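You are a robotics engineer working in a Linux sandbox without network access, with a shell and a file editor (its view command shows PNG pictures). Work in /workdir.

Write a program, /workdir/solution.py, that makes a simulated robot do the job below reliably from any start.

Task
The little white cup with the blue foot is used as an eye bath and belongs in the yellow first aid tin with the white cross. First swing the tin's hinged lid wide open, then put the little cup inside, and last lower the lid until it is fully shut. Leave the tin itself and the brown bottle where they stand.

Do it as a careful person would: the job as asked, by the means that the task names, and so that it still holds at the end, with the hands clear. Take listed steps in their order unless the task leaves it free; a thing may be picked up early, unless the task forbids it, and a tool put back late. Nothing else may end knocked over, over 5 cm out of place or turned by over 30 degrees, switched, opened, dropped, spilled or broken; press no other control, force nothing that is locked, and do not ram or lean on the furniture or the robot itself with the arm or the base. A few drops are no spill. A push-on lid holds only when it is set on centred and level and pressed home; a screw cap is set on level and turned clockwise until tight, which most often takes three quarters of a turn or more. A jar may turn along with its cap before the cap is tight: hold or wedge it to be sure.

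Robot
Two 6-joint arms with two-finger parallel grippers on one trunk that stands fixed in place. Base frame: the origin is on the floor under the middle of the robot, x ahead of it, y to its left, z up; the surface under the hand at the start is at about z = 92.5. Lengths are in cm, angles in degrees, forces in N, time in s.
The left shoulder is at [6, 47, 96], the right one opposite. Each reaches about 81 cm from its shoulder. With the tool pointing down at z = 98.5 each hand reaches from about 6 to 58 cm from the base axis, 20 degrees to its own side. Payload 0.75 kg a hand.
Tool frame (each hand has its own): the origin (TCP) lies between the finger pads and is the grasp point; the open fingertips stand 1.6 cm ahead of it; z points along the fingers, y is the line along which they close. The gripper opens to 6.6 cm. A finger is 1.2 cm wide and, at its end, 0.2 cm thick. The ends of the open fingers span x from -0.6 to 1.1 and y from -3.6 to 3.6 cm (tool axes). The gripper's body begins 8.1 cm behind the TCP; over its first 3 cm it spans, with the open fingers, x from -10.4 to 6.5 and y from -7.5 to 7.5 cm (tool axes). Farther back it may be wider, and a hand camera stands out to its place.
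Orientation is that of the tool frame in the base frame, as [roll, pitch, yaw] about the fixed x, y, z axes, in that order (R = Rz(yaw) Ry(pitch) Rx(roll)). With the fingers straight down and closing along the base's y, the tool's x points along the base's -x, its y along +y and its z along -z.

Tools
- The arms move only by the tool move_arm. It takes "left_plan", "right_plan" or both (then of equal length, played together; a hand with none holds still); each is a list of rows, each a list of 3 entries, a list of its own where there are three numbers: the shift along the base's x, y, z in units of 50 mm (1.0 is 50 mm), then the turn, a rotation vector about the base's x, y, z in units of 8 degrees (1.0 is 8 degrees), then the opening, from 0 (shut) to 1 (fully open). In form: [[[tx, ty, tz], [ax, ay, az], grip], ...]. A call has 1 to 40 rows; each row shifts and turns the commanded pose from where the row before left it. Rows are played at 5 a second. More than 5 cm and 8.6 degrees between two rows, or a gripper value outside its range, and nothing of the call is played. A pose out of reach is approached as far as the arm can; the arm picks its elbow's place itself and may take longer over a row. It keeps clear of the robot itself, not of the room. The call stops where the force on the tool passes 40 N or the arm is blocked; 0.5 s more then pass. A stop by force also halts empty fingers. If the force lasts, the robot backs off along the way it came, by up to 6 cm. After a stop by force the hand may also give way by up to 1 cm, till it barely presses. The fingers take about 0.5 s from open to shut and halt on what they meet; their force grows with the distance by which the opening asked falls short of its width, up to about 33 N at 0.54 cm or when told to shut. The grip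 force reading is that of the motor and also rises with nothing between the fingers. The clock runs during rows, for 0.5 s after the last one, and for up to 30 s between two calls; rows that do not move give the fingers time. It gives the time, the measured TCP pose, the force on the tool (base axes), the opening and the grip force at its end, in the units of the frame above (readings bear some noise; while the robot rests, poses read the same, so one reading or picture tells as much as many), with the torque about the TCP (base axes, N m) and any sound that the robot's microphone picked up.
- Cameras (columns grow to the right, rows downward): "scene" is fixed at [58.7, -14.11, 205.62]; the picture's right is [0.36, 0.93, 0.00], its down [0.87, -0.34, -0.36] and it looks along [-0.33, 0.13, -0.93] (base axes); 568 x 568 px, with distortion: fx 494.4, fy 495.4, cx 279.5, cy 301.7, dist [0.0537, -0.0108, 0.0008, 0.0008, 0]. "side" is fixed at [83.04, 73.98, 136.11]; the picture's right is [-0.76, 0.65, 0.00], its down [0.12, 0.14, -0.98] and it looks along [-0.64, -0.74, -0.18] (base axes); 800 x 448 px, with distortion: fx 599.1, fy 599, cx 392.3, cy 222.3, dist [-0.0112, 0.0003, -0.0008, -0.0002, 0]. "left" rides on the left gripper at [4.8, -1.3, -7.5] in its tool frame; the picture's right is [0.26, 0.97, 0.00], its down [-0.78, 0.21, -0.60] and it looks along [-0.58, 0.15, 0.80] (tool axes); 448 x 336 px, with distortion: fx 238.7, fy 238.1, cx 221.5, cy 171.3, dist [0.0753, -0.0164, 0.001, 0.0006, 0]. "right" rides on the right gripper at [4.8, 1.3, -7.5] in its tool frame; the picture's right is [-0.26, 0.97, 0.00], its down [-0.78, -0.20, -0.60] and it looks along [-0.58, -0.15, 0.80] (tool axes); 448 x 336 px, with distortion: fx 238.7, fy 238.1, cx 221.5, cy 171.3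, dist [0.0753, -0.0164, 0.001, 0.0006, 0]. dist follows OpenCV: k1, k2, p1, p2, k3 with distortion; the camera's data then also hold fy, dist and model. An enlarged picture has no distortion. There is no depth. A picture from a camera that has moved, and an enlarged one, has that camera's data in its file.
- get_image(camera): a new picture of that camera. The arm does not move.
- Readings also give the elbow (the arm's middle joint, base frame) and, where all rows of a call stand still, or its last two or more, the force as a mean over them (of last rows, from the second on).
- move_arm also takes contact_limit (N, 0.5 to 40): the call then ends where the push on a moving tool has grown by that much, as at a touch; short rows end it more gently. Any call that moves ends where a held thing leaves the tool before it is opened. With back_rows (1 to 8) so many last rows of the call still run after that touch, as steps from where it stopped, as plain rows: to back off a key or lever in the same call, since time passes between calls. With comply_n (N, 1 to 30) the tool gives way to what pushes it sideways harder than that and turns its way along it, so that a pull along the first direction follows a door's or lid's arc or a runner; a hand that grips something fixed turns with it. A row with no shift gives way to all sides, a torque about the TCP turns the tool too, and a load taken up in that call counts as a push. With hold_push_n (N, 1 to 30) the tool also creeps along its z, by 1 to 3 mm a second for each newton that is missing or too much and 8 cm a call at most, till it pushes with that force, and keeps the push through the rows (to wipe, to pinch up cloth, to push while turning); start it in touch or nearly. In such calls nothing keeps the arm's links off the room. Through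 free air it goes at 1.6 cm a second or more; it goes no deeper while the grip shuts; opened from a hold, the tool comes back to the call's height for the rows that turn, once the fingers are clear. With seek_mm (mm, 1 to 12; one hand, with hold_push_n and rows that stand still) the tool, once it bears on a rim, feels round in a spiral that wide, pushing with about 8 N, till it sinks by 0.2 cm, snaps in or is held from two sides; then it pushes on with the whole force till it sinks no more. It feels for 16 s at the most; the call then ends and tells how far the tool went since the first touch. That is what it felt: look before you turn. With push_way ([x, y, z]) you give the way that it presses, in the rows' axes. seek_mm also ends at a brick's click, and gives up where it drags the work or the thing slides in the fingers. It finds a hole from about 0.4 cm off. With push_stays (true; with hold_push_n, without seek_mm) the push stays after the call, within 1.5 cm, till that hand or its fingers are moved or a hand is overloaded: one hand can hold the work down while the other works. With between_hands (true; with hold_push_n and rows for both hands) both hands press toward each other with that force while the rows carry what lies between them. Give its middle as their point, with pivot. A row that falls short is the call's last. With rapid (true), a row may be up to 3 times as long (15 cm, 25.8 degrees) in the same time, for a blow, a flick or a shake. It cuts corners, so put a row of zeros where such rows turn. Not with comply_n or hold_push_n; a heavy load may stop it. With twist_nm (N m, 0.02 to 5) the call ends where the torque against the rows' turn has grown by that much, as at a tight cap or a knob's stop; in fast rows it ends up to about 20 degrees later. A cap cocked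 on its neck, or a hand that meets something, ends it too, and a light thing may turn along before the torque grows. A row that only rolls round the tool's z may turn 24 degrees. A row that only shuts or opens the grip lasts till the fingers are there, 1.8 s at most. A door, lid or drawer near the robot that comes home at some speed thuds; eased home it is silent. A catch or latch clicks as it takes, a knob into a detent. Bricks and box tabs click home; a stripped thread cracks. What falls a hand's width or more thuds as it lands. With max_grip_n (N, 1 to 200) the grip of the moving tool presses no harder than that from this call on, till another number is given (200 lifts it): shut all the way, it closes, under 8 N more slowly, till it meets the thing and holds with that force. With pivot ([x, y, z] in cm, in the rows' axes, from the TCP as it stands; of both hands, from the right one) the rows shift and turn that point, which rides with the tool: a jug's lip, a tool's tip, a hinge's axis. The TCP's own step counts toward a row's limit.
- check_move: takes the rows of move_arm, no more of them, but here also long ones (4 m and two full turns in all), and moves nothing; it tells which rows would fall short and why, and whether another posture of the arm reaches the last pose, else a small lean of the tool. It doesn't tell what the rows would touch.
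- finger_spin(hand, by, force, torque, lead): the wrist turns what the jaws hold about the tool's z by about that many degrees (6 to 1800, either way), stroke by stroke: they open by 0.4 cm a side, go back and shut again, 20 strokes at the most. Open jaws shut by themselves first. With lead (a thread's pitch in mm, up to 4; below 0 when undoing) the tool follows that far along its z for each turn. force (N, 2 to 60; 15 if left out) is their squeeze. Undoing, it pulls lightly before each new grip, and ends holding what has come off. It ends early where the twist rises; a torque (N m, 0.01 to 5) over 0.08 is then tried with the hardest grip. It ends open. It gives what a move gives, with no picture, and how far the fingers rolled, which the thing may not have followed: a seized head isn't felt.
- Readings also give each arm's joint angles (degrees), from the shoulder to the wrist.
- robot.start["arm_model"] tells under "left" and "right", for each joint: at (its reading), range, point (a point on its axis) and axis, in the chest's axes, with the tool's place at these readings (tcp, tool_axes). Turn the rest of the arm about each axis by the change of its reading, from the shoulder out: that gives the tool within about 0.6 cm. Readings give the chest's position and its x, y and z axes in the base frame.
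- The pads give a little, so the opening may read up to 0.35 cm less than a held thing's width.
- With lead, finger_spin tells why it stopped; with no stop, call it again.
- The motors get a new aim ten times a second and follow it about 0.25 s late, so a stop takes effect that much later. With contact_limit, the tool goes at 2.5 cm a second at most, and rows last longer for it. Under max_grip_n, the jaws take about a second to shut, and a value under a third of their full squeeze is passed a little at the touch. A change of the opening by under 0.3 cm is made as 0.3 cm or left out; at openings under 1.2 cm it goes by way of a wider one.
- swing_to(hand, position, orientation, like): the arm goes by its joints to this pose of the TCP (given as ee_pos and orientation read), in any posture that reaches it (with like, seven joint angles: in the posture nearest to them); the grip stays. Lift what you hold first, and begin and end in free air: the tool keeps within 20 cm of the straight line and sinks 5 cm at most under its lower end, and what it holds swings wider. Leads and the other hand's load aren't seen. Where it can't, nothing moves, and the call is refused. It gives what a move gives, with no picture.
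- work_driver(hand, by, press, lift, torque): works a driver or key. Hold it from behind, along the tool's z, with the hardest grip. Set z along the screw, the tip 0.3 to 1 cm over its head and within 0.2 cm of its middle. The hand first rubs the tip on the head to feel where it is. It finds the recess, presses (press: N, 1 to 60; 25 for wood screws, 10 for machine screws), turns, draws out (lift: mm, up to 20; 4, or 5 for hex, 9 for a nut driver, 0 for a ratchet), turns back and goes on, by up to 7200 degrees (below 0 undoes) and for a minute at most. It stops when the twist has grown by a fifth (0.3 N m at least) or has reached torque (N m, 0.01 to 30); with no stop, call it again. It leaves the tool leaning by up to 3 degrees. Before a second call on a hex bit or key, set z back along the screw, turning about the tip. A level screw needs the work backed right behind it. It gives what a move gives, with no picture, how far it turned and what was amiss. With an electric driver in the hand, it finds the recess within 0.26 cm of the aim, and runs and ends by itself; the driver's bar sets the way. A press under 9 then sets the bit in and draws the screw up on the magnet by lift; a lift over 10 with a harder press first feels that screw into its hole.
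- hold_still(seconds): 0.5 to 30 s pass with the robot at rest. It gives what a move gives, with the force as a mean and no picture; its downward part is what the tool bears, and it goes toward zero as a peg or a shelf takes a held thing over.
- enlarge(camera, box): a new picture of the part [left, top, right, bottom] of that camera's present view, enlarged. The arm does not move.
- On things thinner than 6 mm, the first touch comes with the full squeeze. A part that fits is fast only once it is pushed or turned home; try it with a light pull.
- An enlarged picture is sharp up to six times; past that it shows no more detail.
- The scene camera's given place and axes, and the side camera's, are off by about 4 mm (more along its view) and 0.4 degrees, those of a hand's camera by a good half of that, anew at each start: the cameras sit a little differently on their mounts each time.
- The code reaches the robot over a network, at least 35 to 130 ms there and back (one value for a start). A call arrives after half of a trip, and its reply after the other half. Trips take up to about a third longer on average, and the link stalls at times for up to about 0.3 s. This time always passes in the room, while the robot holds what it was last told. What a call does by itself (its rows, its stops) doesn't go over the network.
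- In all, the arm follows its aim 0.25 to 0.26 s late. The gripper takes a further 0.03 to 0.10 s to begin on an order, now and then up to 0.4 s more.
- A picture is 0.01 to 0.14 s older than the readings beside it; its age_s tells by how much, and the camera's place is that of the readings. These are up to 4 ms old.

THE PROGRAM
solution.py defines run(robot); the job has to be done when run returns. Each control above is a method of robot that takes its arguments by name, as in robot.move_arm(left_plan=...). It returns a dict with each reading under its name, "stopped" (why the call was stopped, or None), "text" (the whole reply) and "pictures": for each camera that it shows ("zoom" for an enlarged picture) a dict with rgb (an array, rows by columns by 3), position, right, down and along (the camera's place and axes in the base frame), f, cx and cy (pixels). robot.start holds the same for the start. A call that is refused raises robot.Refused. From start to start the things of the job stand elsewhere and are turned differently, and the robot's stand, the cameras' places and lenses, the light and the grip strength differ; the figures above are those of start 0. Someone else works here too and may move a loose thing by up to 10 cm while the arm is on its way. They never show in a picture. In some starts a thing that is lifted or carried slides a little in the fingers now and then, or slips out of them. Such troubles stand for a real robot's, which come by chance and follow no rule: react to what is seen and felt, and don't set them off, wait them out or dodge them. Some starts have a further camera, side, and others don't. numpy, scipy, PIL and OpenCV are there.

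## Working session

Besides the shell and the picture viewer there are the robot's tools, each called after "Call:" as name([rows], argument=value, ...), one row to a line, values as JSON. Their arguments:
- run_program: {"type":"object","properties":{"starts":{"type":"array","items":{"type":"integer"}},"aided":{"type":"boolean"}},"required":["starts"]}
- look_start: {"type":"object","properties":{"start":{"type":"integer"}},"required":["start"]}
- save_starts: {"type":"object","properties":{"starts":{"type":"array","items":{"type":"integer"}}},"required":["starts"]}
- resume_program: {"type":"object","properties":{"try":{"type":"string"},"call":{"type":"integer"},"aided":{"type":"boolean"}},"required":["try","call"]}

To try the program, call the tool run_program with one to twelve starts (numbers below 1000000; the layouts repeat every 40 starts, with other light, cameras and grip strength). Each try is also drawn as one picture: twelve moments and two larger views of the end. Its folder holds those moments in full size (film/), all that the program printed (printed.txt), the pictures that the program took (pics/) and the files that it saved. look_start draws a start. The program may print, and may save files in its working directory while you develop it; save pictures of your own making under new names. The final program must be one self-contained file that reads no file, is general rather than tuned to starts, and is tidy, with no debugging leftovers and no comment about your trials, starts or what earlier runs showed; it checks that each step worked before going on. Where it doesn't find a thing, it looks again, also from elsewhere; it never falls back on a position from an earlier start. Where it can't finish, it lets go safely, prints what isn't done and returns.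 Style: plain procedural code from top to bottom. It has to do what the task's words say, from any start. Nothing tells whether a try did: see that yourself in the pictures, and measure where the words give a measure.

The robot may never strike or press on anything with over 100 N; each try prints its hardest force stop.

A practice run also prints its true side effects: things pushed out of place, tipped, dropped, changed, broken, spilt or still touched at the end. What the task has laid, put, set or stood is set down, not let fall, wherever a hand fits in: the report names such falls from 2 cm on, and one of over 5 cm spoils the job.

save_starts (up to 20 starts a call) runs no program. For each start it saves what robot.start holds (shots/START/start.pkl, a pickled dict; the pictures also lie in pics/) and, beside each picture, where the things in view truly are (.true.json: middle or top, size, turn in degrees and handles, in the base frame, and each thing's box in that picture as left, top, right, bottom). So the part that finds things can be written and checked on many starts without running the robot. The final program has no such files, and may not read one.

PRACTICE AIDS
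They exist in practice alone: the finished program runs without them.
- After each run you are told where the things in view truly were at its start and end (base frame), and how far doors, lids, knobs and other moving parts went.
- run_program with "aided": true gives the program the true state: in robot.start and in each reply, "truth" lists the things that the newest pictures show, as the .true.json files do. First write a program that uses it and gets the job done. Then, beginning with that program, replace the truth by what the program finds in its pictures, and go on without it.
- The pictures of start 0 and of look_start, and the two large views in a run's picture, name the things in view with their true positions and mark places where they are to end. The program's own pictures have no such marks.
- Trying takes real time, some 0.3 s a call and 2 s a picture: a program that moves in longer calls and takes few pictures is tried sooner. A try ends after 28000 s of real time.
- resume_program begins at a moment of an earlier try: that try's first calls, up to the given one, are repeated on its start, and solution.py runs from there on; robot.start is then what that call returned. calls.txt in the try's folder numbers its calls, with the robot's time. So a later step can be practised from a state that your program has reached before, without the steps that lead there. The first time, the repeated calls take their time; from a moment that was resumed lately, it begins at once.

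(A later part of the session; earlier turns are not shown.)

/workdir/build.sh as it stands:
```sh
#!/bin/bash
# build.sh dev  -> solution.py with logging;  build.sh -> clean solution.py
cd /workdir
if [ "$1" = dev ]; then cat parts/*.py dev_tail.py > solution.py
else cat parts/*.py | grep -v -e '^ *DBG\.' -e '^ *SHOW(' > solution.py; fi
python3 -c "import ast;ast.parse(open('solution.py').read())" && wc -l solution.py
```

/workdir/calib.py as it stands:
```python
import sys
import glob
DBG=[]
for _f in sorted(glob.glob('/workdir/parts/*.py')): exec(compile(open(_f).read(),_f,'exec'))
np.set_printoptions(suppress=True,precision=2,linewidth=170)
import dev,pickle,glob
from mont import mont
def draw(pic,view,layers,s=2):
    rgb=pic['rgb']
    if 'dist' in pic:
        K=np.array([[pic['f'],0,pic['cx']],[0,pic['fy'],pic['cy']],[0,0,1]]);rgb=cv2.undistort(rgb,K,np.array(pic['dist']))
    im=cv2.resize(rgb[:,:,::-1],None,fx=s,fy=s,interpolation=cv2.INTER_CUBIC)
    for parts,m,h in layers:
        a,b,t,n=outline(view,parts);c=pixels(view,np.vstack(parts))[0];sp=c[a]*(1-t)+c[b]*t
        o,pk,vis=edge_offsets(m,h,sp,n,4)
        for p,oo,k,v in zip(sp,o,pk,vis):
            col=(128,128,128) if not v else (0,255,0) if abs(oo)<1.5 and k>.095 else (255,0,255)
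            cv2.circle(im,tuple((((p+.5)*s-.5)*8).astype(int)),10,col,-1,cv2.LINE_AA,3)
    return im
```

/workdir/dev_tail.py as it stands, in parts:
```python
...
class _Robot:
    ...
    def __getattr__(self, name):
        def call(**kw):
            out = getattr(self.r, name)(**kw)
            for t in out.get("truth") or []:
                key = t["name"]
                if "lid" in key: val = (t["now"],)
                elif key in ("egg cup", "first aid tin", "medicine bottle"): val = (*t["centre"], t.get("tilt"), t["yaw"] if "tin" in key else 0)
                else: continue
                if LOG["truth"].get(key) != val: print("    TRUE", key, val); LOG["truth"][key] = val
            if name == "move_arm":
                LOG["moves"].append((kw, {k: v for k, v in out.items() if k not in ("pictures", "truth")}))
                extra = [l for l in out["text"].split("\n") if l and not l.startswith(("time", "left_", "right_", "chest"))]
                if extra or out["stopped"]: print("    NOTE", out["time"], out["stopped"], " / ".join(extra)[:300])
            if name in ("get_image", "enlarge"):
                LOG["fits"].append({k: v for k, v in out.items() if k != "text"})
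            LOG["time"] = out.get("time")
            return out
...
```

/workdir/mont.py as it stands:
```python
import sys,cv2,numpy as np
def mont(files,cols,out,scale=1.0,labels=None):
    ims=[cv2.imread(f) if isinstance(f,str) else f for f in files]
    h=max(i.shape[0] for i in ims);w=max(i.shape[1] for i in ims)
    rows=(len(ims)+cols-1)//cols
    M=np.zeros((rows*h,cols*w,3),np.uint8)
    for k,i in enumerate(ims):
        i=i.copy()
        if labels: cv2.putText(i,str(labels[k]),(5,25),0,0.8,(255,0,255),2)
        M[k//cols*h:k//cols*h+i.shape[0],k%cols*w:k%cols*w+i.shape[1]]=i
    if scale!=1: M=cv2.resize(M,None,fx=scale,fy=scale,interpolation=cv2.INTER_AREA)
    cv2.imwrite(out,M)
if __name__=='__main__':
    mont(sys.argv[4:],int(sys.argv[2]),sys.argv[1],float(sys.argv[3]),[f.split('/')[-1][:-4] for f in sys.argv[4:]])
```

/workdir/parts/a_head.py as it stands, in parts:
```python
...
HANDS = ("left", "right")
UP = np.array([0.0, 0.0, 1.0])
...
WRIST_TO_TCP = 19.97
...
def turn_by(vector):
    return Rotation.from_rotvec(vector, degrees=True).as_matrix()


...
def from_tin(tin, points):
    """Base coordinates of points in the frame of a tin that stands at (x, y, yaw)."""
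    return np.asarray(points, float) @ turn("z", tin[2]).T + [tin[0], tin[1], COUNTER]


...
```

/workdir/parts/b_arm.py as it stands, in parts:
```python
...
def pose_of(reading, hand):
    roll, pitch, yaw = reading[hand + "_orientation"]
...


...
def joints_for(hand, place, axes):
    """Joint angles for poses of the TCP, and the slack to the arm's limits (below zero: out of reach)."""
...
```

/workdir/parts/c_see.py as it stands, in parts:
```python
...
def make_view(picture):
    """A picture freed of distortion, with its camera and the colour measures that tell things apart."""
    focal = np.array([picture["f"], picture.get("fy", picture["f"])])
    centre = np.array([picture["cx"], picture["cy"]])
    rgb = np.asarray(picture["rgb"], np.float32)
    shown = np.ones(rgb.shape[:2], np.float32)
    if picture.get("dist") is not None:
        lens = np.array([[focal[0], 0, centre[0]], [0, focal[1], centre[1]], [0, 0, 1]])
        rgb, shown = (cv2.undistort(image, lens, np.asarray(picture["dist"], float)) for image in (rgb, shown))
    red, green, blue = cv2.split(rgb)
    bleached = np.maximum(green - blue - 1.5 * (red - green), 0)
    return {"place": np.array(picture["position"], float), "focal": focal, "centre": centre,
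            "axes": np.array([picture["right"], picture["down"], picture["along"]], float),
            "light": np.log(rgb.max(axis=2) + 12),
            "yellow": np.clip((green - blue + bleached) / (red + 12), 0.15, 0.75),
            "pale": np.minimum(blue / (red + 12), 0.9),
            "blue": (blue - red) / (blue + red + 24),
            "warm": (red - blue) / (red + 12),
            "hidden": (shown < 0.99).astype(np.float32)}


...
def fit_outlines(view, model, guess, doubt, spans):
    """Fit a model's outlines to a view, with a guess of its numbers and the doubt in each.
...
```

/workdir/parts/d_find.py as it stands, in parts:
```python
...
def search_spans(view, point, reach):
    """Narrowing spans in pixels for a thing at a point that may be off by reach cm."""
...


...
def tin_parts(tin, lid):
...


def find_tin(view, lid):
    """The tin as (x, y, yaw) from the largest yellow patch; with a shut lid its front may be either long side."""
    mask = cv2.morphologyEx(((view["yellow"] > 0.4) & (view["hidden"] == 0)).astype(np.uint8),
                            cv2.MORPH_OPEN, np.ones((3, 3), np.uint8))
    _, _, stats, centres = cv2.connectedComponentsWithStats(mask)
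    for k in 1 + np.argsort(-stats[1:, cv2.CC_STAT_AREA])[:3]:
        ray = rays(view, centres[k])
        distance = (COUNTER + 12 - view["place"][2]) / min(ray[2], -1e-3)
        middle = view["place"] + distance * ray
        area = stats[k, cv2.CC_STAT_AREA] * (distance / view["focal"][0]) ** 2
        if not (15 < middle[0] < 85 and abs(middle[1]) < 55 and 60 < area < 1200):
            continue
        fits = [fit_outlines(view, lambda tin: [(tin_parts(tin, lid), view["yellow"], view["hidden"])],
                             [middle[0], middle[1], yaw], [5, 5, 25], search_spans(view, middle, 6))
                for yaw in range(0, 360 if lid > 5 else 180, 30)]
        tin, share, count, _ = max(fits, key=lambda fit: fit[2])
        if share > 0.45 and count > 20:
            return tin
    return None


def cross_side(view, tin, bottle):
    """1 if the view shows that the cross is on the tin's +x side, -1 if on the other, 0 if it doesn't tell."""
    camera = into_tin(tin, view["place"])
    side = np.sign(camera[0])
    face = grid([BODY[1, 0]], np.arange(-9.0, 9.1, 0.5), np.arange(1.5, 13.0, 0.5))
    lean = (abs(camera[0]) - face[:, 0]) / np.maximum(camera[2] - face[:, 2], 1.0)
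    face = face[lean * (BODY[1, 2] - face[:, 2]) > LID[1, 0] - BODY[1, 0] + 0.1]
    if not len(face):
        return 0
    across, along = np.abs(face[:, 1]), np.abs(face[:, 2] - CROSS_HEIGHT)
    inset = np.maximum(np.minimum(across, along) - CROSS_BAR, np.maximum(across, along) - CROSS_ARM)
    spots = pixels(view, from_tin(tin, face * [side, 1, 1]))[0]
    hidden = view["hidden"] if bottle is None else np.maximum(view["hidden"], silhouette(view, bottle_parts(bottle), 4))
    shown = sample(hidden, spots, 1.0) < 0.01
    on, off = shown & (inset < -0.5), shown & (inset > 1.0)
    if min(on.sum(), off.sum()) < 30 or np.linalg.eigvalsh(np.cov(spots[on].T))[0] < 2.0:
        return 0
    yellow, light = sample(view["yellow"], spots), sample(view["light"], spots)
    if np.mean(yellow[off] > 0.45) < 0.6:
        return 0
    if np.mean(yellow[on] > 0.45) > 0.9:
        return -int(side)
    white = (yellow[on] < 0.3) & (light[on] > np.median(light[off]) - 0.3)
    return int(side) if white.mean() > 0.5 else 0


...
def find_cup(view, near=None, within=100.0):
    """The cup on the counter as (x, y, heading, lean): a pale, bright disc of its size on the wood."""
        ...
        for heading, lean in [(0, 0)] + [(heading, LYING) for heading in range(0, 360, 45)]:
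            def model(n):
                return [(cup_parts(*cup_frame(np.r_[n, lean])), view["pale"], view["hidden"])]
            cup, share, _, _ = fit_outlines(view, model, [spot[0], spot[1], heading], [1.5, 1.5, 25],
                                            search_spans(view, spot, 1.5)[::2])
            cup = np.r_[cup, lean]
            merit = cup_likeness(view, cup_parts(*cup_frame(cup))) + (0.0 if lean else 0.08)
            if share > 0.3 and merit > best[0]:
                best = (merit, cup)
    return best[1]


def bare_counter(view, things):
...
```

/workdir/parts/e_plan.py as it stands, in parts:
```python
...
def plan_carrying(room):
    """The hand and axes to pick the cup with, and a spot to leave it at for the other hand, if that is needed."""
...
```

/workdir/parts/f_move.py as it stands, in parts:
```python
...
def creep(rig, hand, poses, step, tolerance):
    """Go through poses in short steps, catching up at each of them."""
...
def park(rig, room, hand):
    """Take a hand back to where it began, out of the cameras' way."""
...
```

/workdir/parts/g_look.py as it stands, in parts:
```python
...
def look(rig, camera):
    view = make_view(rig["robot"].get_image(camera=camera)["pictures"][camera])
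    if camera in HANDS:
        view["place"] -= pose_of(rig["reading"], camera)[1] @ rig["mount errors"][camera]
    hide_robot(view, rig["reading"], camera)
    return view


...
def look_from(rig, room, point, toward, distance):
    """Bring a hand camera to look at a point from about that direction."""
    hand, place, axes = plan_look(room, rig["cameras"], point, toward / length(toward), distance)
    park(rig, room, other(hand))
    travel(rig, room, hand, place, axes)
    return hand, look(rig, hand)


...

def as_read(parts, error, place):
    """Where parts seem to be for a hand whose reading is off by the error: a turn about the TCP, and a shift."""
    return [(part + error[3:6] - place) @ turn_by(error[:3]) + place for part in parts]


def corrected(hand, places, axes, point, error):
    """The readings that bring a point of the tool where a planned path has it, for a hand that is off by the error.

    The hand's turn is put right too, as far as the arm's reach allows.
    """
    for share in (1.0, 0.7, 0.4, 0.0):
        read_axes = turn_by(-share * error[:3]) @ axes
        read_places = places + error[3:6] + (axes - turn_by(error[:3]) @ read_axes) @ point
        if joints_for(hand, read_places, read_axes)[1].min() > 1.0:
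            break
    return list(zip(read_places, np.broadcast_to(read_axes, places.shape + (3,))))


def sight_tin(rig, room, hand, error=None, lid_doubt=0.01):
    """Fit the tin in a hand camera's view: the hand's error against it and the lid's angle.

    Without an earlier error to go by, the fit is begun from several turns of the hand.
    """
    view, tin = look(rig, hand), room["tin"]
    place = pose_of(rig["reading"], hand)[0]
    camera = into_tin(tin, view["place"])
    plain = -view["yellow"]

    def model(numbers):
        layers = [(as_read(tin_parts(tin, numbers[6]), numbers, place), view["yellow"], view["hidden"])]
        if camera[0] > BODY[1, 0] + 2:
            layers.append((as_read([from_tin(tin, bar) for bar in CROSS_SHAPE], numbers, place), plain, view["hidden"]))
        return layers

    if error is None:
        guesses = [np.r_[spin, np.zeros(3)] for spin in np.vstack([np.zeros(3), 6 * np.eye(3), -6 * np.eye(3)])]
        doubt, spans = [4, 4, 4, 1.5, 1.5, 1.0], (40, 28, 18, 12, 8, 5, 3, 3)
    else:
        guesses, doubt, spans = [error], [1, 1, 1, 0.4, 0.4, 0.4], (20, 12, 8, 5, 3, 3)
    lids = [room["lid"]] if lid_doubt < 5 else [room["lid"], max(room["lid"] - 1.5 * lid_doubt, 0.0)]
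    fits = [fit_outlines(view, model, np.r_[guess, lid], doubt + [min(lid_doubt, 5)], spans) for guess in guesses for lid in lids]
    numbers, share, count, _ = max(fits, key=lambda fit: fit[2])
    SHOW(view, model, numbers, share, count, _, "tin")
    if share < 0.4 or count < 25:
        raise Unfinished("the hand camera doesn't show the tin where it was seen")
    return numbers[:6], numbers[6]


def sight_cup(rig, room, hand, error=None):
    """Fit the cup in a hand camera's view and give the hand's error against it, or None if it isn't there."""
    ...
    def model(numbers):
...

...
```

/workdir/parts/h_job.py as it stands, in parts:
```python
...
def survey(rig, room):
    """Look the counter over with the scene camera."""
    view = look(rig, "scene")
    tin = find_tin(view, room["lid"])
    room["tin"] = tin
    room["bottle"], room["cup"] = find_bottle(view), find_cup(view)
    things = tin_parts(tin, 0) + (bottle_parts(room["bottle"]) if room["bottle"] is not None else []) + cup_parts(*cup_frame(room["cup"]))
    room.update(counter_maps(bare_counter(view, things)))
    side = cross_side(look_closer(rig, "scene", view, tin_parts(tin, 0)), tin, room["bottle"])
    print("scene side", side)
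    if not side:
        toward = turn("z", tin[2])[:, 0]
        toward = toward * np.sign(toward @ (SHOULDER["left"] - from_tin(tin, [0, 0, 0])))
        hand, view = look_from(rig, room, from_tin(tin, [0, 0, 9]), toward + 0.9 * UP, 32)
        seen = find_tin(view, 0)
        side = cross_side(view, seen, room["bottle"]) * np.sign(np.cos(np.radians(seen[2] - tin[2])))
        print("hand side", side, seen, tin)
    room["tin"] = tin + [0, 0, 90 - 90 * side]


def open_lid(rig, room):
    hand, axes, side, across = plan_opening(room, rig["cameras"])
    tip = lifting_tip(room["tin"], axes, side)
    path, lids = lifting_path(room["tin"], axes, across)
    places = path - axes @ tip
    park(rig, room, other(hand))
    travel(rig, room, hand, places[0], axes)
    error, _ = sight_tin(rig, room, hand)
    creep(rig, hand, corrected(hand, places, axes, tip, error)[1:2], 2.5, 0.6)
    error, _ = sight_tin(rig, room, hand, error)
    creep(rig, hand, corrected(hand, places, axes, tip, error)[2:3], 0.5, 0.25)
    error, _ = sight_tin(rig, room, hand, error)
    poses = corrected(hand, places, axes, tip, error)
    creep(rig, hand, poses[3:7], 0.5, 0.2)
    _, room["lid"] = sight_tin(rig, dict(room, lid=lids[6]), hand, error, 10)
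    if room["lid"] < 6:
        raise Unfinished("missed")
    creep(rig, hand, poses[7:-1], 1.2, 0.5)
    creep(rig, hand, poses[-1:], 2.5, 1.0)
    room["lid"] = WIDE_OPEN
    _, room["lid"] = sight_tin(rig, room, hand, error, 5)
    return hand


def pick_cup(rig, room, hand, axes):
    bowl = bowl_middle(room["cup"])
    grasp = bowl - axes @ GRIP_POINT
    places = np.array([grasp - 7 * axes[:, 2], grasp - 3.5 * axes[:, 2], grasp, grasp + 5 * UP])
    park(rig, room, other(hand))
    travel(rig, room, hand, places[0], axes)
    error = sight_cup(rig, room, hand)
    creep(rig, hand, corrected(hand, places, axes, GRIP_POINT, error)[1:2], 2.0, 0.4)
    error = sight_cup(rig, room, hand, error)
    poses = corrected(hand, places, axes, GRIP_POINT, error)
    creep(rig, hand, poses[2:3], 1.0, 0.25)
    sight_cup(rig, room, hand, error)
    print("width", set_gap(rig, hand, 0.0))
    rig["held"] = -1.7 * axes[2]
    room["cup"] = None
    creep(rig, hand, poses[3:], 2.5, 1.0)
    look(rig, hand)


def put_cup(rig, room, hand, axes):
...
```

View /workdir/v/a.png

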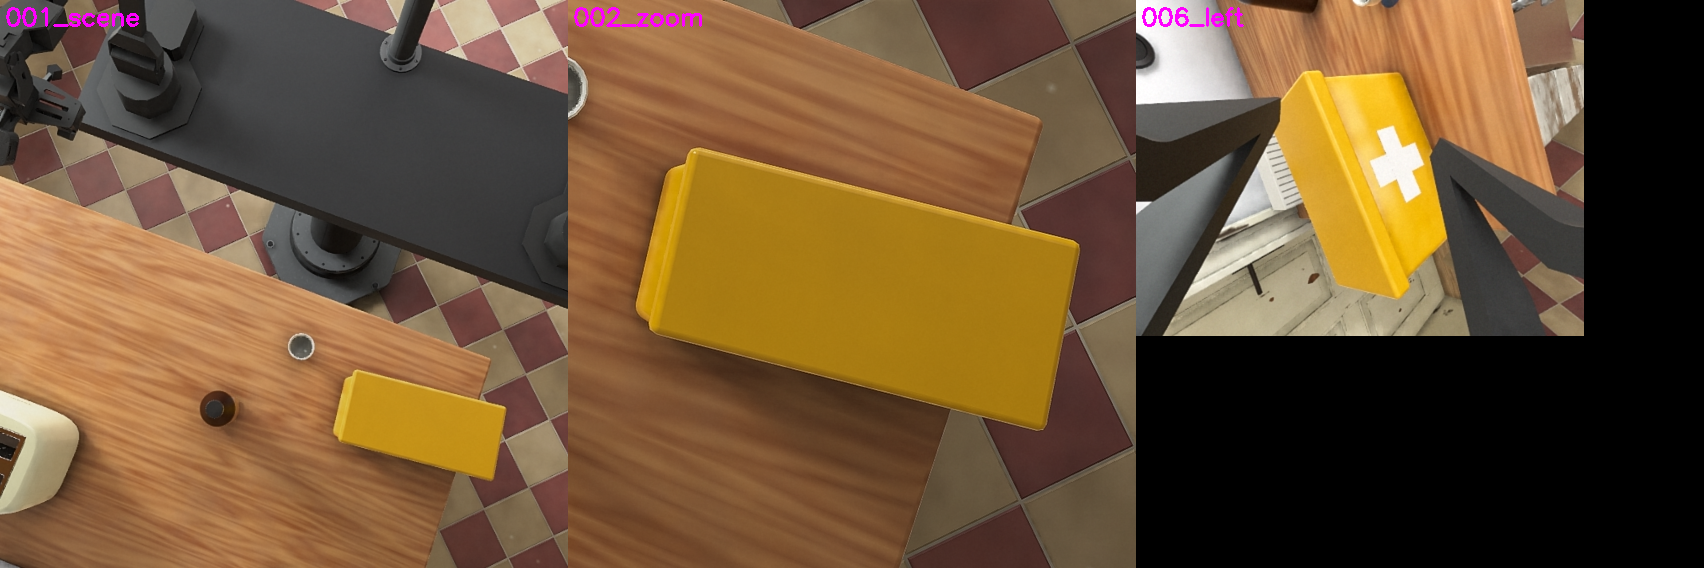

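```bash
cd /workdir; python3 - <<'EOF'
s=open('parts/d_find.py').read()
old=s[s.index("        fits = [fit_outlines(view, lambda tin:"):s.index("def cross_side")]
new='''        def model(n):
            return [(as_read(tin_parts(n[:3], lid), np.r_[n[3:], 0, 0, 0], view["place"]), view["yellow"], view["hidden"])]
        fits = [fit_outlines(view, model, [middle[0], middle[1], yaw, 0, 0, 0], [5, 5, 25] + 3 * [view["doubt"]],
                             search_spans(view, middle, 6)) for yaw in range(0, 360 if lid > 5 else 180, 30)]
        numbers, share, count, _ = max(fits, key=lambda fit: fit[2])
        if share > 0.45 and count > 20:
            return numbers[:3]
    return None


'''
s=s.replace(old,"\n"+new)
s=s.replace('''def find_tin(view, lid):''','''def as_read(parts, error, place):
    """Where parts seem to be for a camera whose reading is off by the error: a turn about the place, and a shift."""
    spin = turn_by(error[:3])
    return [(part + error[3:6] - place) @ spin + place for part in parts]


def find_tin(view, lid):''')
open('parts/d_find.py','w').write(s)
s=open('parts/c_see.py').read()
s=s.replace('''"focal": focal, "centre": centre,
''','''"focal": focal, "centre": centre, "doubt": 0.1,
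''')
open('parts/c_see.py','w').write(s)
s=open('parts/g_look.py').read()
s=s.replace(s[s.index("def as_read"):s.index("def corrected")],"")
s=s.replace('''@ rig["mount errors"][camera]
''','''@ rig["mount errors"][camera]
        view["doubt"] = 4.0
''')
s=s.replace('''    return hand, look(rig, hand)''','''    return hand''')
s=s.replace('''the hand's error against it and the lid's angle.''','''the hand's error against it, the lid's angle and the view put right.''')
s=s.replace('''    return numbers[:6], numbers[6]
''','''    spin = turn_by(numbers[:3])
    view.update(place=place + spin @ (view["place"] - place) - numbers[3:6], axes=view["axes"] @ spin.T)
    return numbers[:6], numbers[6], view
''')
open('parts/g_look.py','w').write(s)
s=open('parts/h_job.py').read()
old=s[s.index("        hand, view = look_from"):s.index('    room["tin"] = tin + [')]
s=s.replace(old,'''        hand = look_from(rig, room, from_tin(tin, [0, 0, 9]), toward + 0.9 * UP, 32)
        side = cross_side(sight_tin(rig, room, hand)[2], tin, room["bottle"])
        print("hand side", side)
''')
s=s.replace("error, _ = sight_tin","error, _, _ = sight_tin").replace('_, room["lid"] = sight_tin','_, room["lid"], _ = sight_tin')
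open('parts/h_job.py','w').write(s)
s=open('dev_tail.py').read()
s=s.replace('("time", "left_", "right_", "chest")','("time", "left_", "right_", "chest", "left joints allow", "right joints allow")')
open('dev_tail.py','w').write(s)
EOF
./build.sh dev
```

```text
1190 solution.py
```

Call:
run_program(starts=[24], aided=true)

```text
start 24: the program ran to its end; ended at 70 s after 69 calls; force stops 0; side effects: none; picture: runs/009_start24/film.png
truly, at the start (base frame, cm): first aid tin lid middle [52.6, 24.0, 107.8], turned to -0.0 degrees (shut 0.0, open 100.0); egg cup middle [46.9, 1.9, 95.1], turned -109.0 degrees; first aid tin middle [52.7, 24.0, 99.5], turned -83.0 degrees
truly, at the end (base frame, cm): first aid tin lid middle [60.2, 24.9, 112.1], turned to 95.8 degrees (shut 0.0, open 100.0); egg cup middle [41.3, -1.1, 95.1], turned -105.0 degrees; first aid tin middle [53.0, 24.0, 99.5], turned -83.0 degrees; bandage roll middle [53.8, 17.1, 96.4]; medicine bottle middle [62.0, -7.6, 101.0], turned -90.0 degrees; bandage roll middle [53.0, 24.0, 96.4]; bandage roll middle [52.1, 31.0, 96.4]
truly, parts that move: first aid tin lid turns from 0 (shut) to 100 (open) degrees: -0 at the start, -0 to 95.8 on the way, 95.8 at the end; kitchen light switch turns from 0 (shut) to 90 (open) degrees: 0 at the start, 0 to 0 on the way, 0 at the end
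    TRUE first aid tin lid (2.4,)
    TRUE first aid tin lid (4.6,)
    TRUE first aid tin (53.0, 24.0, 99.5, 0, -83.0)
    TRUE first aid tin lid (7.6,)
    TRUE first aid tin lid (9.4,)
    TRUE first aid tin lid (12.2,)
    TRUE first aid tin lid (14.4,)
creep t=37.8 calls 13 off 0.14 at [ 47.61  24.56 111.98]
    TRUE first aid tin lid (14.5,)
  FIT 5 tin [ 0.54 -2.56 -3.74  1.63  3.11 -0.88 13.98] share 0.81 n 109 sd [0.23 0.75 0.66 0.19 0.32 0.15 0.7 ]
    TRUE first aid tin lid (19.8,)
    TRUE first aid tin lid (24.9,)
    TRUE first aid tin lid (31.2,)
    TRUE first aid tin lid (31.5,)
    TRUE first aid tin lid (31.6,)
    TRUE first aid tin lid (37.1,)
    TRUE first aid tin lid (41.9,)
    TRUE first aid tin lid (47.0,)
    TRUE first aid tin lid (51.4,)
    TRUE first aid tin lid (55.7,)
    TRUE first aid tin lid (60.4,)
    TRUE first aid tin lid (65.2,)
    TRUE first aid tin lid (69.0,)
    TRUE first aid tin lid (73.1,)
    TRUE first aid tin lid (78.2,)
    TRUE first aid tin lid (82.2,)
    TRUE first aid tin lid (86.5,)
    TRUE first aid tin lid (91.5,)
    TRUE first aid tin lid (95.6,)
creep t=53.7 calls 21 off 0.07 at [ 59.03  25.84 119.01]
    TRUE first aid tin lid (95.8,)
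creep t=56.8 calls 4 off 0.19 at [ 52.61  25.12 119.57]
  FIT 6 tin [ 0.91 -2.8  -3.05  1.62  2.82 -1.31 95.65] share 0.97 n 71 sd [0.33 0.81 0.87 0.21 0.32 0.12 2.34]
open_lid t=None calls 52 
plan_carrying t=None calls 0 cost 1.9 left hpr(-20,61,-0) None
travel t=67.6 calls 2 off 0.36 at [ 42.7    2.11 103.64]
  FIT 7 cup [ 0.18 -3.06 -0.3   1.15  1.73 -0.53] share 0.96 n 73 sd [0.69 1.93 3.49 0.38 0.3  0.15]
    TRUE egg cup (42.9, -0.2, 95.1, 0, 0)
    TRUE egg cup (41.3, -1.1, 95.1, 0, 0)
creep t=70.3 calls 3 off 0.06 at [ 45.43   3.27 100.04]
  FIT 8 cup [ 0.18 -3.06 -0.3   1.15  1.73 -0.53] share 0.00 n 0 sd [2.  2.  2.  0.6 0.6 0.6]
Traceback (most recent call last):
  File "solution.py", line 1188, in run
    try: _run(_Robot(robot))
         ~~~~^^^^^^^^^^^^^^^
  File "solution.py", line 1117, in run
    pick_cup(rig, room, hand, axes)
    ~~~~~~~~^^^^^^^^^^^^^^^^^^^^^^^
  File "solution.py", line 1170, in g
    try: out = f(*a, **k)
               ~^^^^^^^^^
  File "solution.py", line 1062, in pick_cup
    poses = corrected(hand, places, axes, GRIP_POINT, error)
  File "solution.py", line 948, in corrected
    read_axes = turn_by(-share * error[:3]) @ axes
                                 ~~~~~^^^^
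TypeError: 'NoneType' object is not subscriptable
```

```bash
cd /workdir; grep -v TRUE runs/009_start24/printed.txt | head -20; python3 mont.py v/a.png 4 1 runs/009_start24/fit*.png
cat > t_fric.py <<'EOF'
from calib import *
L=pickle.load(open(sys.argv[1]+'/log.pkl','rb'));s=int(sys.argv[1].split('start')[1]);d=pickle.load(open(f'shots/{s}/start.pkl','rb'))
cmd={h:pose_of(d,h) for h in HANDS};prev=d
for i,(kw,r) in enumerate(L['moves']):
    h='left' if 'left_plan' in kw else 'right';p,A=cmd[h];p0=p
    for row in kw[h+'_plan']: p=p+5*np.array(row[0]);A=turn_by(8*np.array(row[1]))@A
    cmd[h]=(p,A);m=pose_of(r,h)
    if int(sys.argv[2])<=i<int(sys.argv[3]): print(i,r['time'],h[0],'asked',p-p0,'moved',m[0]-pose_of(prev,h)[0],'lag',p-m[0],'qlag',(joints_for(h,p,A)[0]-joints_for(h,*m)[0]).round(1))
    prev=r
EOF
python3 t_fric.py runs/009_start24 0 36
```

```text
scene side 0
plan_look t=None calls 0 cost 0.0 left [ 35.06  20.64 116.99] hpr(-45,45,-90)
travel t=7.8 calls 2 off 0.15 at [ 35.06  20.64 116.99]
  FIT 1 tin [ 0.95 -2.58 -0.11  0.78  1.22 -0.36 -0.  ] share 1.00 n 181 sd [0.38 0.39 0.45 0.12 0.21 0.12 0.01]
hand side 1
survey t=None calls 2 
plan_opening t=None calls 0 cost 0.0 left hpr(6,8,90) -1 0.0
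travel t=17.9 calls 2 off 0.11 at [ 38.11  20.59 108.76]
  FIT 2 tin [-0.66 -2.29 -4.51  1.91  2.78 -0.88 -0.  ] share 0.92 n 108 sd [0.39 0.49 0.79 0.14 0.19 0.09 0.01]
creep t=21.3 calls 4 off 0.16 at [ 44.95  23.92 105.75]
  FIT 3 tin [-0.06 -2.45 -3.83  1.62  3.09 -0.7  -0.  ] share 0.92 n 170 sd [0.15 0.35 0.28 0.04 0.02 0.03 0.01]
creep t=27.7 calls 8 off 0.09 at [ 46.44  24.44 106.79]
  FIT 4 tin [ 0.19 -2.5  -3.4   1.58  3.08 -0.73 -0.  ] share 0.91 n 152 sd [0.16 0.5  0.25 0.04 0.02 0.02 0.01]
creep t=37.8 calls 13 off 0.14 at [ 47.61  24.56 111.98]
  FIT 5 tin [ 0.54 -2.56 -3.74  1.63  3.11 -0.88 13.98] share 0.81 n 109 sd [0.23 0.75 0.66 0.19 0.32 0.15 0.7 ]
creep t=53.7 calls 21 off 0.07 at [ 59.03  25.84 119.01]
creep t=56.8 calls 4 off 0.19 at [ 52.61  25.12 119.57]
  FIT 6 tin [ 0.91 -2.8  -3.05  1.62  2.82 -1.31 95.65] share 0.97 n 71 sd [0.33 0.81 0.87 0.21 0.32 0.12 2.34]
open_lid t=None calls 52 
plan_carrying t=None calls 0 cost 1.9 left hpr(-20,61,-0) None
0 7.0 l asked [  5.02 -26.33   1.19] moved [  4.9  -26.25   1.35] lag [ 0.12 -0.08 -0.16] qlag [ 0.6  0.   0.5 -1.4 -0.8  1.4]
1 7.8 l asked [ 0.12 -0.08 -0.16] moved [ 0.05 -0.2  -0.22] lag [ 0.19  0.03 -0.09] qlag [ 0.9 -0.   0.4 -1.7 -0.8  2. ]
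2 17.2 l asked [ 3.12  0.07 -8.17] moved [ 3.3   0.22 -8.17] lag [ 0.01 -0.11 -0.09] qlag [-0.2  0.6 -0.2  0.4  0.7 -0.3]
3 17.9 l asked [-0.18 -0.15 -0.  ] moved [-0.21 -0.17 -0.09] lag [ 0.04 -0.09 -0.01] qlag [-0.1  0.6 -0.3  0.4  0.8 -0.5]
4 19.0 l asked [ 1.72  0.84 -0.73] moved [ 1.49  0.83 -0.68] lag [ 0.27 -0.08 -0.06] qlag [ 0.2  0.8 -0.5  0.5  0.4 -0.6]
5 19.7 l asked [ 1.95  0.84 -0.78] moved [ 1.86  0.97 -1.09] lag [ 0.35 -0.21  0.25] qlag [ 0.2  0.9 -1.1  0.5  0.8 -0.7]
6 20.6 l asked [ 1.8   0.71 -0.42] moved [ 1.83  0.69 -0.52] lag [ 0.33 -0.19  0.35] qlag [ 0.1  0.8 -1.2  0.2  0.9 -0.6]
7 21.3 l asked [ 1.69  0.86 -0.63] moved [ 1.57  0.9  -0.56] lag [ 0.45 -0.23  0.27] qlag [ 0.2  0.9 -1.2  0.5  0.4 -0.7]
8 22.2 l asked [0.4  0.12 0.24] moved [0.5  0.11 0.01] lag [ 0.35 -0.22  0.51] qlag [ 0.1  0.5 -1.2  0.2  0.5 -0.2]
9 22.9 l asked [-0.1   0.01  0.23] moved [0.04 0.01 0.03] lag [ 0.21 -0.22  0.71] qlag [-0.1  0.2 -1.2 -0.   0.6  0. ]
10 23.7 l asked [0.27 0.12 0.44] moved [ 0.24 -0.11  0.06] lag [0.24 0.01 1.09] qlag [ 0.1 -0.4 -1.2 -0.   0.6 -0. ]
11 24.4 l asked [0.03 0.23 0.38] moved [0.14 0.12 0.  ] lag [0.12 0.12 1.48] qlag [ 0.  -0.8 -1.2 -0.   0.9 -0.2]
12 25.2 l asked [-0.11  0.11  0.38] moved [-0.01  0.1   0.16] lag [0.02 0.13 1.7 ] qlag [-0.1 -1.1 -1.   0.4  1.1 -0.7]
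13 26.0 l asked [-0.1   0.01  0.22] moved [-0.03  0.05  0.27] lag [-0.06  0.08  1.65] qlag [-0.2 -1.1 -0.8  0.5  1.1 -0.7]
14 26.7 l asked [0.33 0.08 0.2 ] moved [ 0.17 -0.05  0.25] lag [0.1  0.21 1.6 ] qlag [ 0.2 -1.2 -0.9  0.2  0.5 -0.2]
15 27.7 l asked [0.56 0.25 0.19] moved [0.61 0.3  0.18] lag [0.05 0.16 1.61] qlag [-0.  -1.1 -1.1  0.   0.9 -0.3]
16 28.6 l asked [0.15 0.   0.42] moved [ 0.17 -0.04  0.32] lag [0.03 0.2  1.71] qlag [ 0.1 -1.3 -1.   0.1  0.6 -0.3]
17 29.3 l asked [0.13 0.05 0.52] moved [0.13 0.03 0.53] lag [0.04 0.22 1.7 ] qlag [ 0.2 -1.4 -0.8  0.3  0.3 -0.5]
18 30.0 l asked [0.15 0.02 0.41] moved [0.15 0.02 0.38] lag [0.04 0.22 1.73] qlag [ 0.1 -1.3 -1.   0.2  0.6 -0.6]
19 30.8 l asked [0.16 0.   0.45] moved [ 0.11 -0.09  0.26] lag [0.08 0.31 1.92] qlag [ 0.1 -1.2 -1.2  0.3  1.  -0.5]
20 31.5 l asked [0.05 0.09 0.19] moved [ 0.03 -0.03  0.1 ] lag [0.1  0.43 2.02] qlag [ 0.2 -1.2 -1.2  0.5  1.4 -0.5]
21 32.3 l asked [0.02 0.12 0.54] moved [0.1  0.12 0.57] lag [0.02 0.44 1.99] qlag [ 0.2 -1.4 -1.1  0.3  1.  -0.1]
22 33.0 l asked [-0.08  0.    0.42] moved [-0.01  0.13  0.41] lag [-0.06  0.31  2.  ] qlag [ 0.  -1.5 -1.   0.4  0.7 -0.4]
23 33.9 l asked [-0.01 -0.12  0.46] moved [0.02 0.01 0.4 ] lag [-0.09  0.18  2.06] qlag [-0.2 -1.4 -1.3  0.2  0.9  0.1]
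24 34.6 l asked [ 0.03 -0.12  0.5 ] moved [ 0.08 -0.11  0.44] lag [-0.15  0.17  2.12] qlag [-0.2 -1.4 -1.3  0.1  1.   0.2]
25 35.4 l asked [ 0.01 -0.01  0.5 ] moved [ 0.07 -0.08  0.54] lag [-0.21  0.24  2.08] qlag [-0.2 -1.6 -1.1  0.1  0.9  0.2]
26 36.1 l asked [0.05 0.09 0.39] moved [0.01 0.02 0.36] lag [-0.18  0.3   2.11] qlag [-0.1 -1.6 -1.2 -0.   0.7  0.3]
27 37.0 l asked [0.15 0.08 0.46] moved [ 0.11 -0.02  0.51] lag [-0.13  0.4   2.06] qlag [ 0.1 -1.6 -0.9  0.6  0.6 -0.3]
28 37.8 l asked [0.15 0.11 0.38] moved [0.1  0.01 0.43] lag [-0.08  0.5   2.  ] qlag [ 0.2 -1.5 -0.8  0.9  0.7 -0.8]
29 38.8 l asked [0.58 0.11 0.75] moved [0.59 0.09 0.85] lag [-0.09  0.53  1.9 ] qlag [ 0.2 -1.4 -0.7  1.   0.8 -0.9]
30 39.5 l asked [0.57 0.13 0.65] moved [0.56 0.19 0.73] lag [-0.08  0.47  1.83] qlag [ 0.1 -1.1 -1.   0.7  1.  -0.3]
31 40.3 l asked [0.6  0.01 0.49] moved [0.41 0.11 1.04] lag [0.11 0.37 1.28] qlag [ 0.3 -0.5 -1.1  0.3  0.6  0.1]
32 41.0 l asked [ 0.19 -0.1  -0.55] moved [0.1  0.05 0.01] lag [0.2  0.22 0.72] qlag [ 0.2  0.  -0.9  0.3  0.6 -0.3]
33 41.8 l asked [ 0.09 -0.15 -0.56] moved [ 0.12  0.04 -0.07] lag [0.17 0.03 0.24] qlag [ 0.   0.4 -0.7  0.2  0.6 -0.4]
34 42.5 l asked [-0.03 -0.19 -0.49] moved [ 0.09 -0.09 -0.45] lag [ 0.05 -0.07  0.2 ] qlag [-0.2  0.4 -0.4  0.5  0.8 -0.7]
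35 43.2 l asked [ 0.47 -0.03  0.54] moved [ 0.27 -0.05  0.28] lag [ 0.24 -0.05  0.46] qlag [ 0.1  0.4 -0.8  0.8  0.4 -0.8]
```

View /workdir/v/a.png

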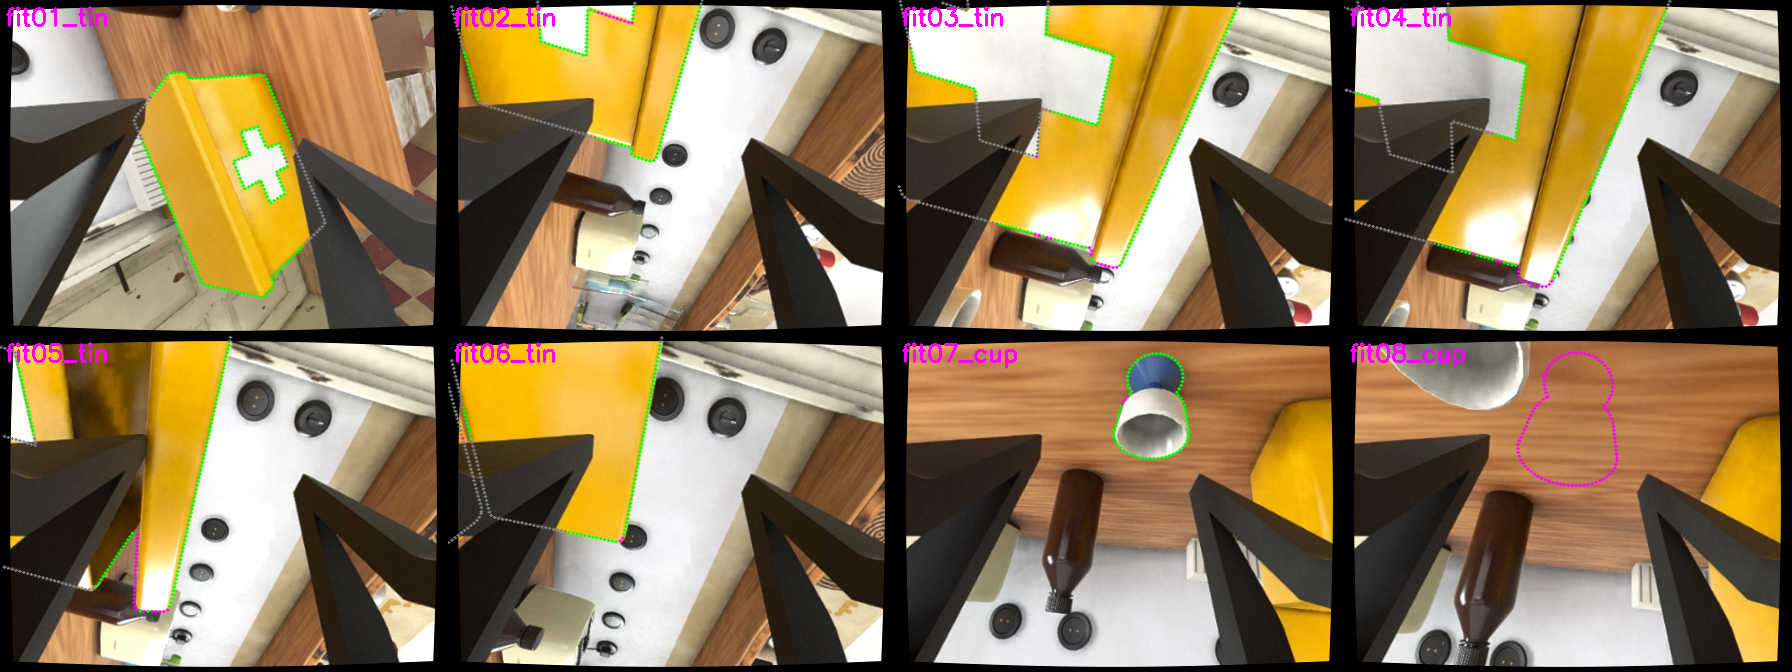

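```bash
cd /workdir; python3 - <<'EOF'
s=open('parts/g_look.py').read()
old=s[s.index("def corrected"):s.index("def sight_tin")]
s=s.replace(old,'''def wrist_of(rig, hand):
    place, axes = pose_of(rig["reading"], hand)
    return place - WRIST_TO_TCP * axes[:, 2]


def corrected(places, axes, error):
    """The readings at which a hand that is off by the error (about its wrist) truly has these poses."""
    axes = np.broadcast_to(axes, places.shape + (3,))
    read_axes = turn_by(-error[:3]) @ axes
    return list(zip(places + error[3:6] + WRIST_TO_TCP * (read_axes - axes)[..., 2], read_axes))


''')
s=s.replace('''place = pose_of(rig["reading"], hand)[0]''','''place = wrist_of(rig, hand)''')
s=s.replace("[4, 4, 4, 1.5, 1.5, 1.0]","[3.5, 3.5, 3.5, 1.2, 1.2, 1.0]").replace("6 * np.eye(3), -6 * np.eye(3)","4.5 * np.eye(3), -4.5 * np.eye(3)")
open('parts/g_look.py','w').write(s)
s=open('parts/h_job.py').read()
import re
s=re.sub(r'corrected\(hand, places, axes, [\w()]+, error\)','corrected(places, axes, error)',s)
s=s.replace('''    error = sight_cup(rig, room, hand, error)
    poses''','''    error = sight_cup(rig, room, hand, error)
    if error is None:
        creep(rig, hand, [(places[0], axes)], 2.5, 1.0)
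        park(rig, room, hand)
        room["cup"] = find_cup(look(rig, "scene"))
        return pick_cup(rig, room, *plan_carrying(room)[:2])
    poses''')
s=s.replace('''    creep(rig, hand, poses[3:], 2.5, 1.0)
    look(rig, hand)
''','''    creep(rig, hand, poses[3:], 2.5, 1.0)
    look(rig, hand)
    return hand, axes
''').replace('''    pick_cup(rig, room, hand, axes)
    put''','''    hand, axes = pick_cup(rig, room, hand, axes)
    put''')
open('parts/h_job.py','w').write(s)
s=open('dev_tail.py').read()
s=s.replace('''if "lid" in key: val = (t["now"],)''','''if "lid" in key: val = (round(t["now"] / 20) * 20 if 16 < t["now"] < 90 else t["now"],)''')
open('dev_tail.py','w').write(s)
EOF
./build.sh dev
```

```text
1195 solution.py
```

Call:
run_program(starts=[24,21], aided=true)

```text
start 24: the program ran to its end; ended at 133 s after 134 calls; force stops 0; side effects: aid tin lid is still touched; picture: runs/010_start24/film.png
truly, at the start (base frame, cm): first aid tin lid middle [52.6, 24.0, 107.8], turned to -0.0 degrees (shut 0.0, open 100.0); egg cup middle [46.9, 1.9, 95.1], turned -109.0 degrees; first aid tin middle [52.7, 24.0, 99.5], turned -83.0 degrees
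truly, at the end (base frame, cm): first aid tin lid middle [62.5, 25.2, 111.7], turned to 100.0 degrees (shut 0.0, open 100.0); egg cup middle [56.0, 15.8, 95.4], turned 178.0 degrees; first aid tin middle [53.7, 24.1, 100.0], turned -83.0 degrees; bandage roll middle [52.6, 31.0, 96.9]; bandage roll middle [56.4, 23.2, 95.3]; bandage roll middle [52.4, 17.5, 97.1]; pill organiser middle [90.0, 20.0, 96.6], turned -90.0 degrees; kitchen light switch middle [97.7, 22.0, 129.0], turned to 0.0 degrees (shut 0.0, open 90.0)
truly, parts that move: first aid tin lid turns from 0 (shut) to 100 (open) degrees: -0 at the start, -0 to 100 on the way, 100 at the end; kitchen light switch turns from 0 (shut) to 90 (open) degrees: 0 at the start, 0 to 0 on the way, 0 at the end
5.6 calls 2 off 0.34 at [ 52.02  23.01 113.89]
    TRUE egg cup (52.3, 22.4, 112.3, 4, 0)
  FIT 10 tin [ 0.23 -3.63 -0.96  2.21  0.88 -0.05 97.63] share 0.59 n 147 sd [0.55 1.07 0.59 0.49 0.48 0.32 1.88]
    TRUE egg cup (52.6, 23.2, 111.7, 2, 0)
    TRUE egg cup (53.1, 23.7, 111.5, 2, 0)
    TRUE egg cup (53.2, 23.4, 110.0, 3, 0)
    TRUE egg cup (53.2, 23.4, 109.9, 3, 0)
    TRUE egg cup (53.2, 23.6, 110.1, 3, 0)
    TRUE egg cup (53.0, 23.7, 110.5, 3, 0)
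    TRUE egg cup (52.9, 23.5, 109.5, 3, 0)
    TRUE egg cup (52.9, 23.5, 108.6, 3, 0)
creep t=103.0 calls 8 off 0.13 at [ 53.08  23.97 110.27]
  FIT 11 tin [ 0.48 -3.36 -1.1   2.32  0.91  0.06 95.88] share 0.40 n 39 sd [0.53 0.64 0.88 0.34 0.36 0.26 3.  ]
    TRUE egg cup (52.9, 23.4, 107.6, 3, 0)
    TRUE egg cup (52.9, 23.4, 106.8, 3, 0)
    TRUE egg cup (53.2, 23.5, 106.0, 3, 0)
    TRUE egg cup (53.2, 23.5, 105.6, 3, 0)
    TRUE egg cup (53.2, 23.4, 104.9, 3, 0)
    TRUE egg cup (53.3, 23.5, 104.0, 3, 0)
    TRUE egg cup (53.2, 23.4, 103.4, 3, 0)
    TRUE egg cup (53.1, 23.3, 102.6, 3, 0)
creep t=109.2 calls 8 off 0.18 at [ 53.26  23.95 104.42]
    TRUE egg cup (53.3, 23.0, 102.4, 3, 0)
creep t=122.1 calls 15 off 0.10 at [ 53.26  23.95 113.42]
put_cup t=None calls 35 
plan_shutting t=None calls 0 cost 1.8 left [-75.  15. -30.] 1 -10.0
    TRUE first aid tin lid (100.0,)
    TRUE egg cup (56.8, 19.7, 101.9, 33, 0)
    TRUE first aid tin (53.7, 24.1, 99.9, 5, -83.0)
    TRUE egg cup (55.9, 15.8, 95.4, 86, 0)
    TRUE first aid tin (53.7, 24.1, 100.0, 5, -83.0)
travel t=132.9 calls 2 off 0.22 at [ 57.95  38.21 120.24]
    TRUE egg cup (56.0, 15.8, 95.4, 86, 0)
  FIT 12 tin [ 2.95  5.64 -1.39  0.42  0.86 -0.74 96.23] share 0.39 n 38 sd [0.53 2.3  1.19 1.03 0.62 0.31 2.24]
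shut_lid RAISED the hand camera doesn't show the tin where it was seen t=None
Traceback (most recent call last):
  File "solution.py", line 1193, in run
    try: _run(_Robot(robot))
         ~~~~^^^^^^^^^^^^^^^
  File "solution.py", line 1124, in run
    shut_lid(rig, room)
    ~~~~~~~~^^^^^^^^^^^
  File "solution.py", line 1175, in g
    try: out = f(*a, **k)
               ~^^^^^^^^^
  File "solution.py", line 1101, in shut_lid
    error, _, _ = sight_tin(rig, room, hand, None, 3)
                  ~~~~~~~~~^^^^^^^^^^^^^^^^^^^^^^^^^^
  File "solution.py", line 980, in sight_tin
    raise Unfinished("the hand camera doesn't show the tin where it was seen")
<run_path>.Unfinished: the hand camera doesn't show the tin where it was seen

start 21: the program ran to its end; ended at 173 s after 171 calls; force stops 0; side effects: none; picture: runs/010_start21/film.png
truly, at the start (base frame, cm): first aid tin lid middle [42.2, -1.5, 107.8], turned to -0.0 degrees (shut 0.0, open 100.0); egg cup middle [37.2, -27.1, 95.1], turned -92.0 degrees; first aid tin middle [42.3, -1.4, 99.5], turned -53.0 degrees; medicine bottle middle [47.0, -25.0, 101.0], turned -90.0 degrees
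truly, at the end (base frame, cm): first aid tin lid middle [42.4, -1.2, 107.8], turned to -0.0 degrees (shut 0.0, open 100.0); egg cup middle [42.0, -1.9, 102.4], turned 2.0 degrees; first aid tin middle [42.5, -1.2, 99.5], turned -54.0 degrees; medicine bottle middle [47.0, -25.0, 101.0], turned -90.0 degrees
truly, parts that move: first aid tin lid turns from 0 (shut) to 100 (open) degrees: -0 at the start, -0 to 96.8 on the way, -0 at the end; dishwasher program dial turns from 0 (shut) to 240 (open) degrees: 0 at the start, 0 to 0 on the way, 0 at the end; dishwasher power button slides from 0 (shut) to 2 (open) mm: -0 at the start, -0 to -0 on the way, -0 at the end
11.9, 15, 0)
    TRUE egg cup (43.0, -2.4, 110.5, 16, 0)
    TRUE egg cup (42.8, -2.8, 111.0, 17, 0)
travel t=86.1 calls 3 off 0.53 at [ 42.52  -2.8  113.88]
  FIT 10 tin [-0.92  0.93 -0.02 -0.56  1.22 -0.29 98.56] share 0.59 n 151 sd [0.77 0.9  0.66 0.39 0.49 0.37 1.52]
    TRUE egg cup (42.2, -2.0, 111.6, 18, 0)
    TRUE egg cup (42.3, -1.6, 112.5, 19, 0)
    TRUE egg cup (42.3, -1.5, 112.0, 19, 0)
    TRUE egg cup (42.4, -1.4, 111.8, 18, 0)
    TRUE egg cup (42.5, -1.5, 110.5, 17, 0)
    TRUE egg cup (42.4, -1.6, 109.5, 15, 0)
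    TRUE egg cup (42.2, -1.7, 108.1, 12, 0)
    TRUE egg cup (42.2, -1.7, 108.0, 12, 0)
    TRUE egg cup (42.5, -1.7, 108.3, 13, 0)
creep t=93.2 calls 9 off 0.26 at [ 42.25  -1.29 110.89]
  FIT 11 tin [-0.69  1.02 -0.   -0.6   1.33 -0.23 98.53] share 0.46 n 90 sd [0.38 0.52 0.37 0.22 0.23 0.19 0.89]
    TRUE egg cup (42.4, -1.5, 107.6, 12, 0)
    TRUE egg cup (42.3, -1.5, 107.6, 12, 0)
    TRUE egg cup (42.5, -1.6, 107.4, 12, 0)
    TRUE egg cup (42.2, -1.9, 106.2, 9, 0)
    TRUE egg cup (42.3, -1.8, 106.4, 9, 0)
    TRUE egg cup (42.2, -1.6, 105.6, 8, 0)
    TRUE egg cup (42.2, -1.6, 104.8, 7, 0)
    TRUE egg cup (42.1, -1.7, 104.0, 6, 0)
    TRUE egg cup (42.2, -1.6, 103.4, 5, 0)
    TRUE egg cup (42.1, -1.8, 102.4, 3, 0)
creep t=101.2 calls 10 off 0.19 at [ 42.37  -1.14 104.87]
    TRUE egg cup (42.0, -1.8, 102.4, 3, 0)
    TRUE egg cup (42.0, -1.9, 102.4, 3, 0)
creep t=116.6 calls 17 off 0.35 at [ 42.18  -1.29 113.94]
put_cup t=None calls 41 
plan_shutting t=None calls 0 cost 0.6 left [-105.   25.    0.] 1 -10.0
travel t=128.4 calls 2 off 0.46 at [ 30.06 -47.03 115.81]
travel t=136.1 calls 2 off 0.04 at [ 43.92  17.57 119.48]
  FIT 12 tin [-3.68 -2.64 -0.49 -0.14  0.53 -0.36 96.01] share 0.74 n 69 sd [0.95 1.39 0.97 0.62 0.56 0.59 1.86]
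    TRUE first aid tin lid (96.6,)
    TRUE first aid tin (42.5, -1.2, 99.5, 0, -54.0)
    TRUE first aid tin lid (91.9,)
    TRUE first aid tin lid (80,)
    TRUE first aid tin lid (60,)
    TRUE first aid tin lid (40,)
    TRUE first aid tin lid (20,)
    TRUE first aid tin lid (13.0,)
    TRUE first aid tin lid (4.6,)
    TRUE first aid tin lid (-0.0,)
    NOTE 155.3 None heard: thud
creep t=158.3 calls 29 off 0.74 at [ 30.05   6.29 109.36]
creep t=165.5 calls 6 off 0.26 at [ 30.78   9.02 114.19]
  FIT 13 tin [-3.58 -1.98 -1.12  0.11  0.47 -0.33  0.22] share 0.58 n 31 sd [0.72 0.65 0.67 0.31 0.36 0.35 2.41]
travel t=173.3 calls 2 off 0.41 at [ 30.04  47.05 115.77]
shut_lid t=173.3 calls 44
```

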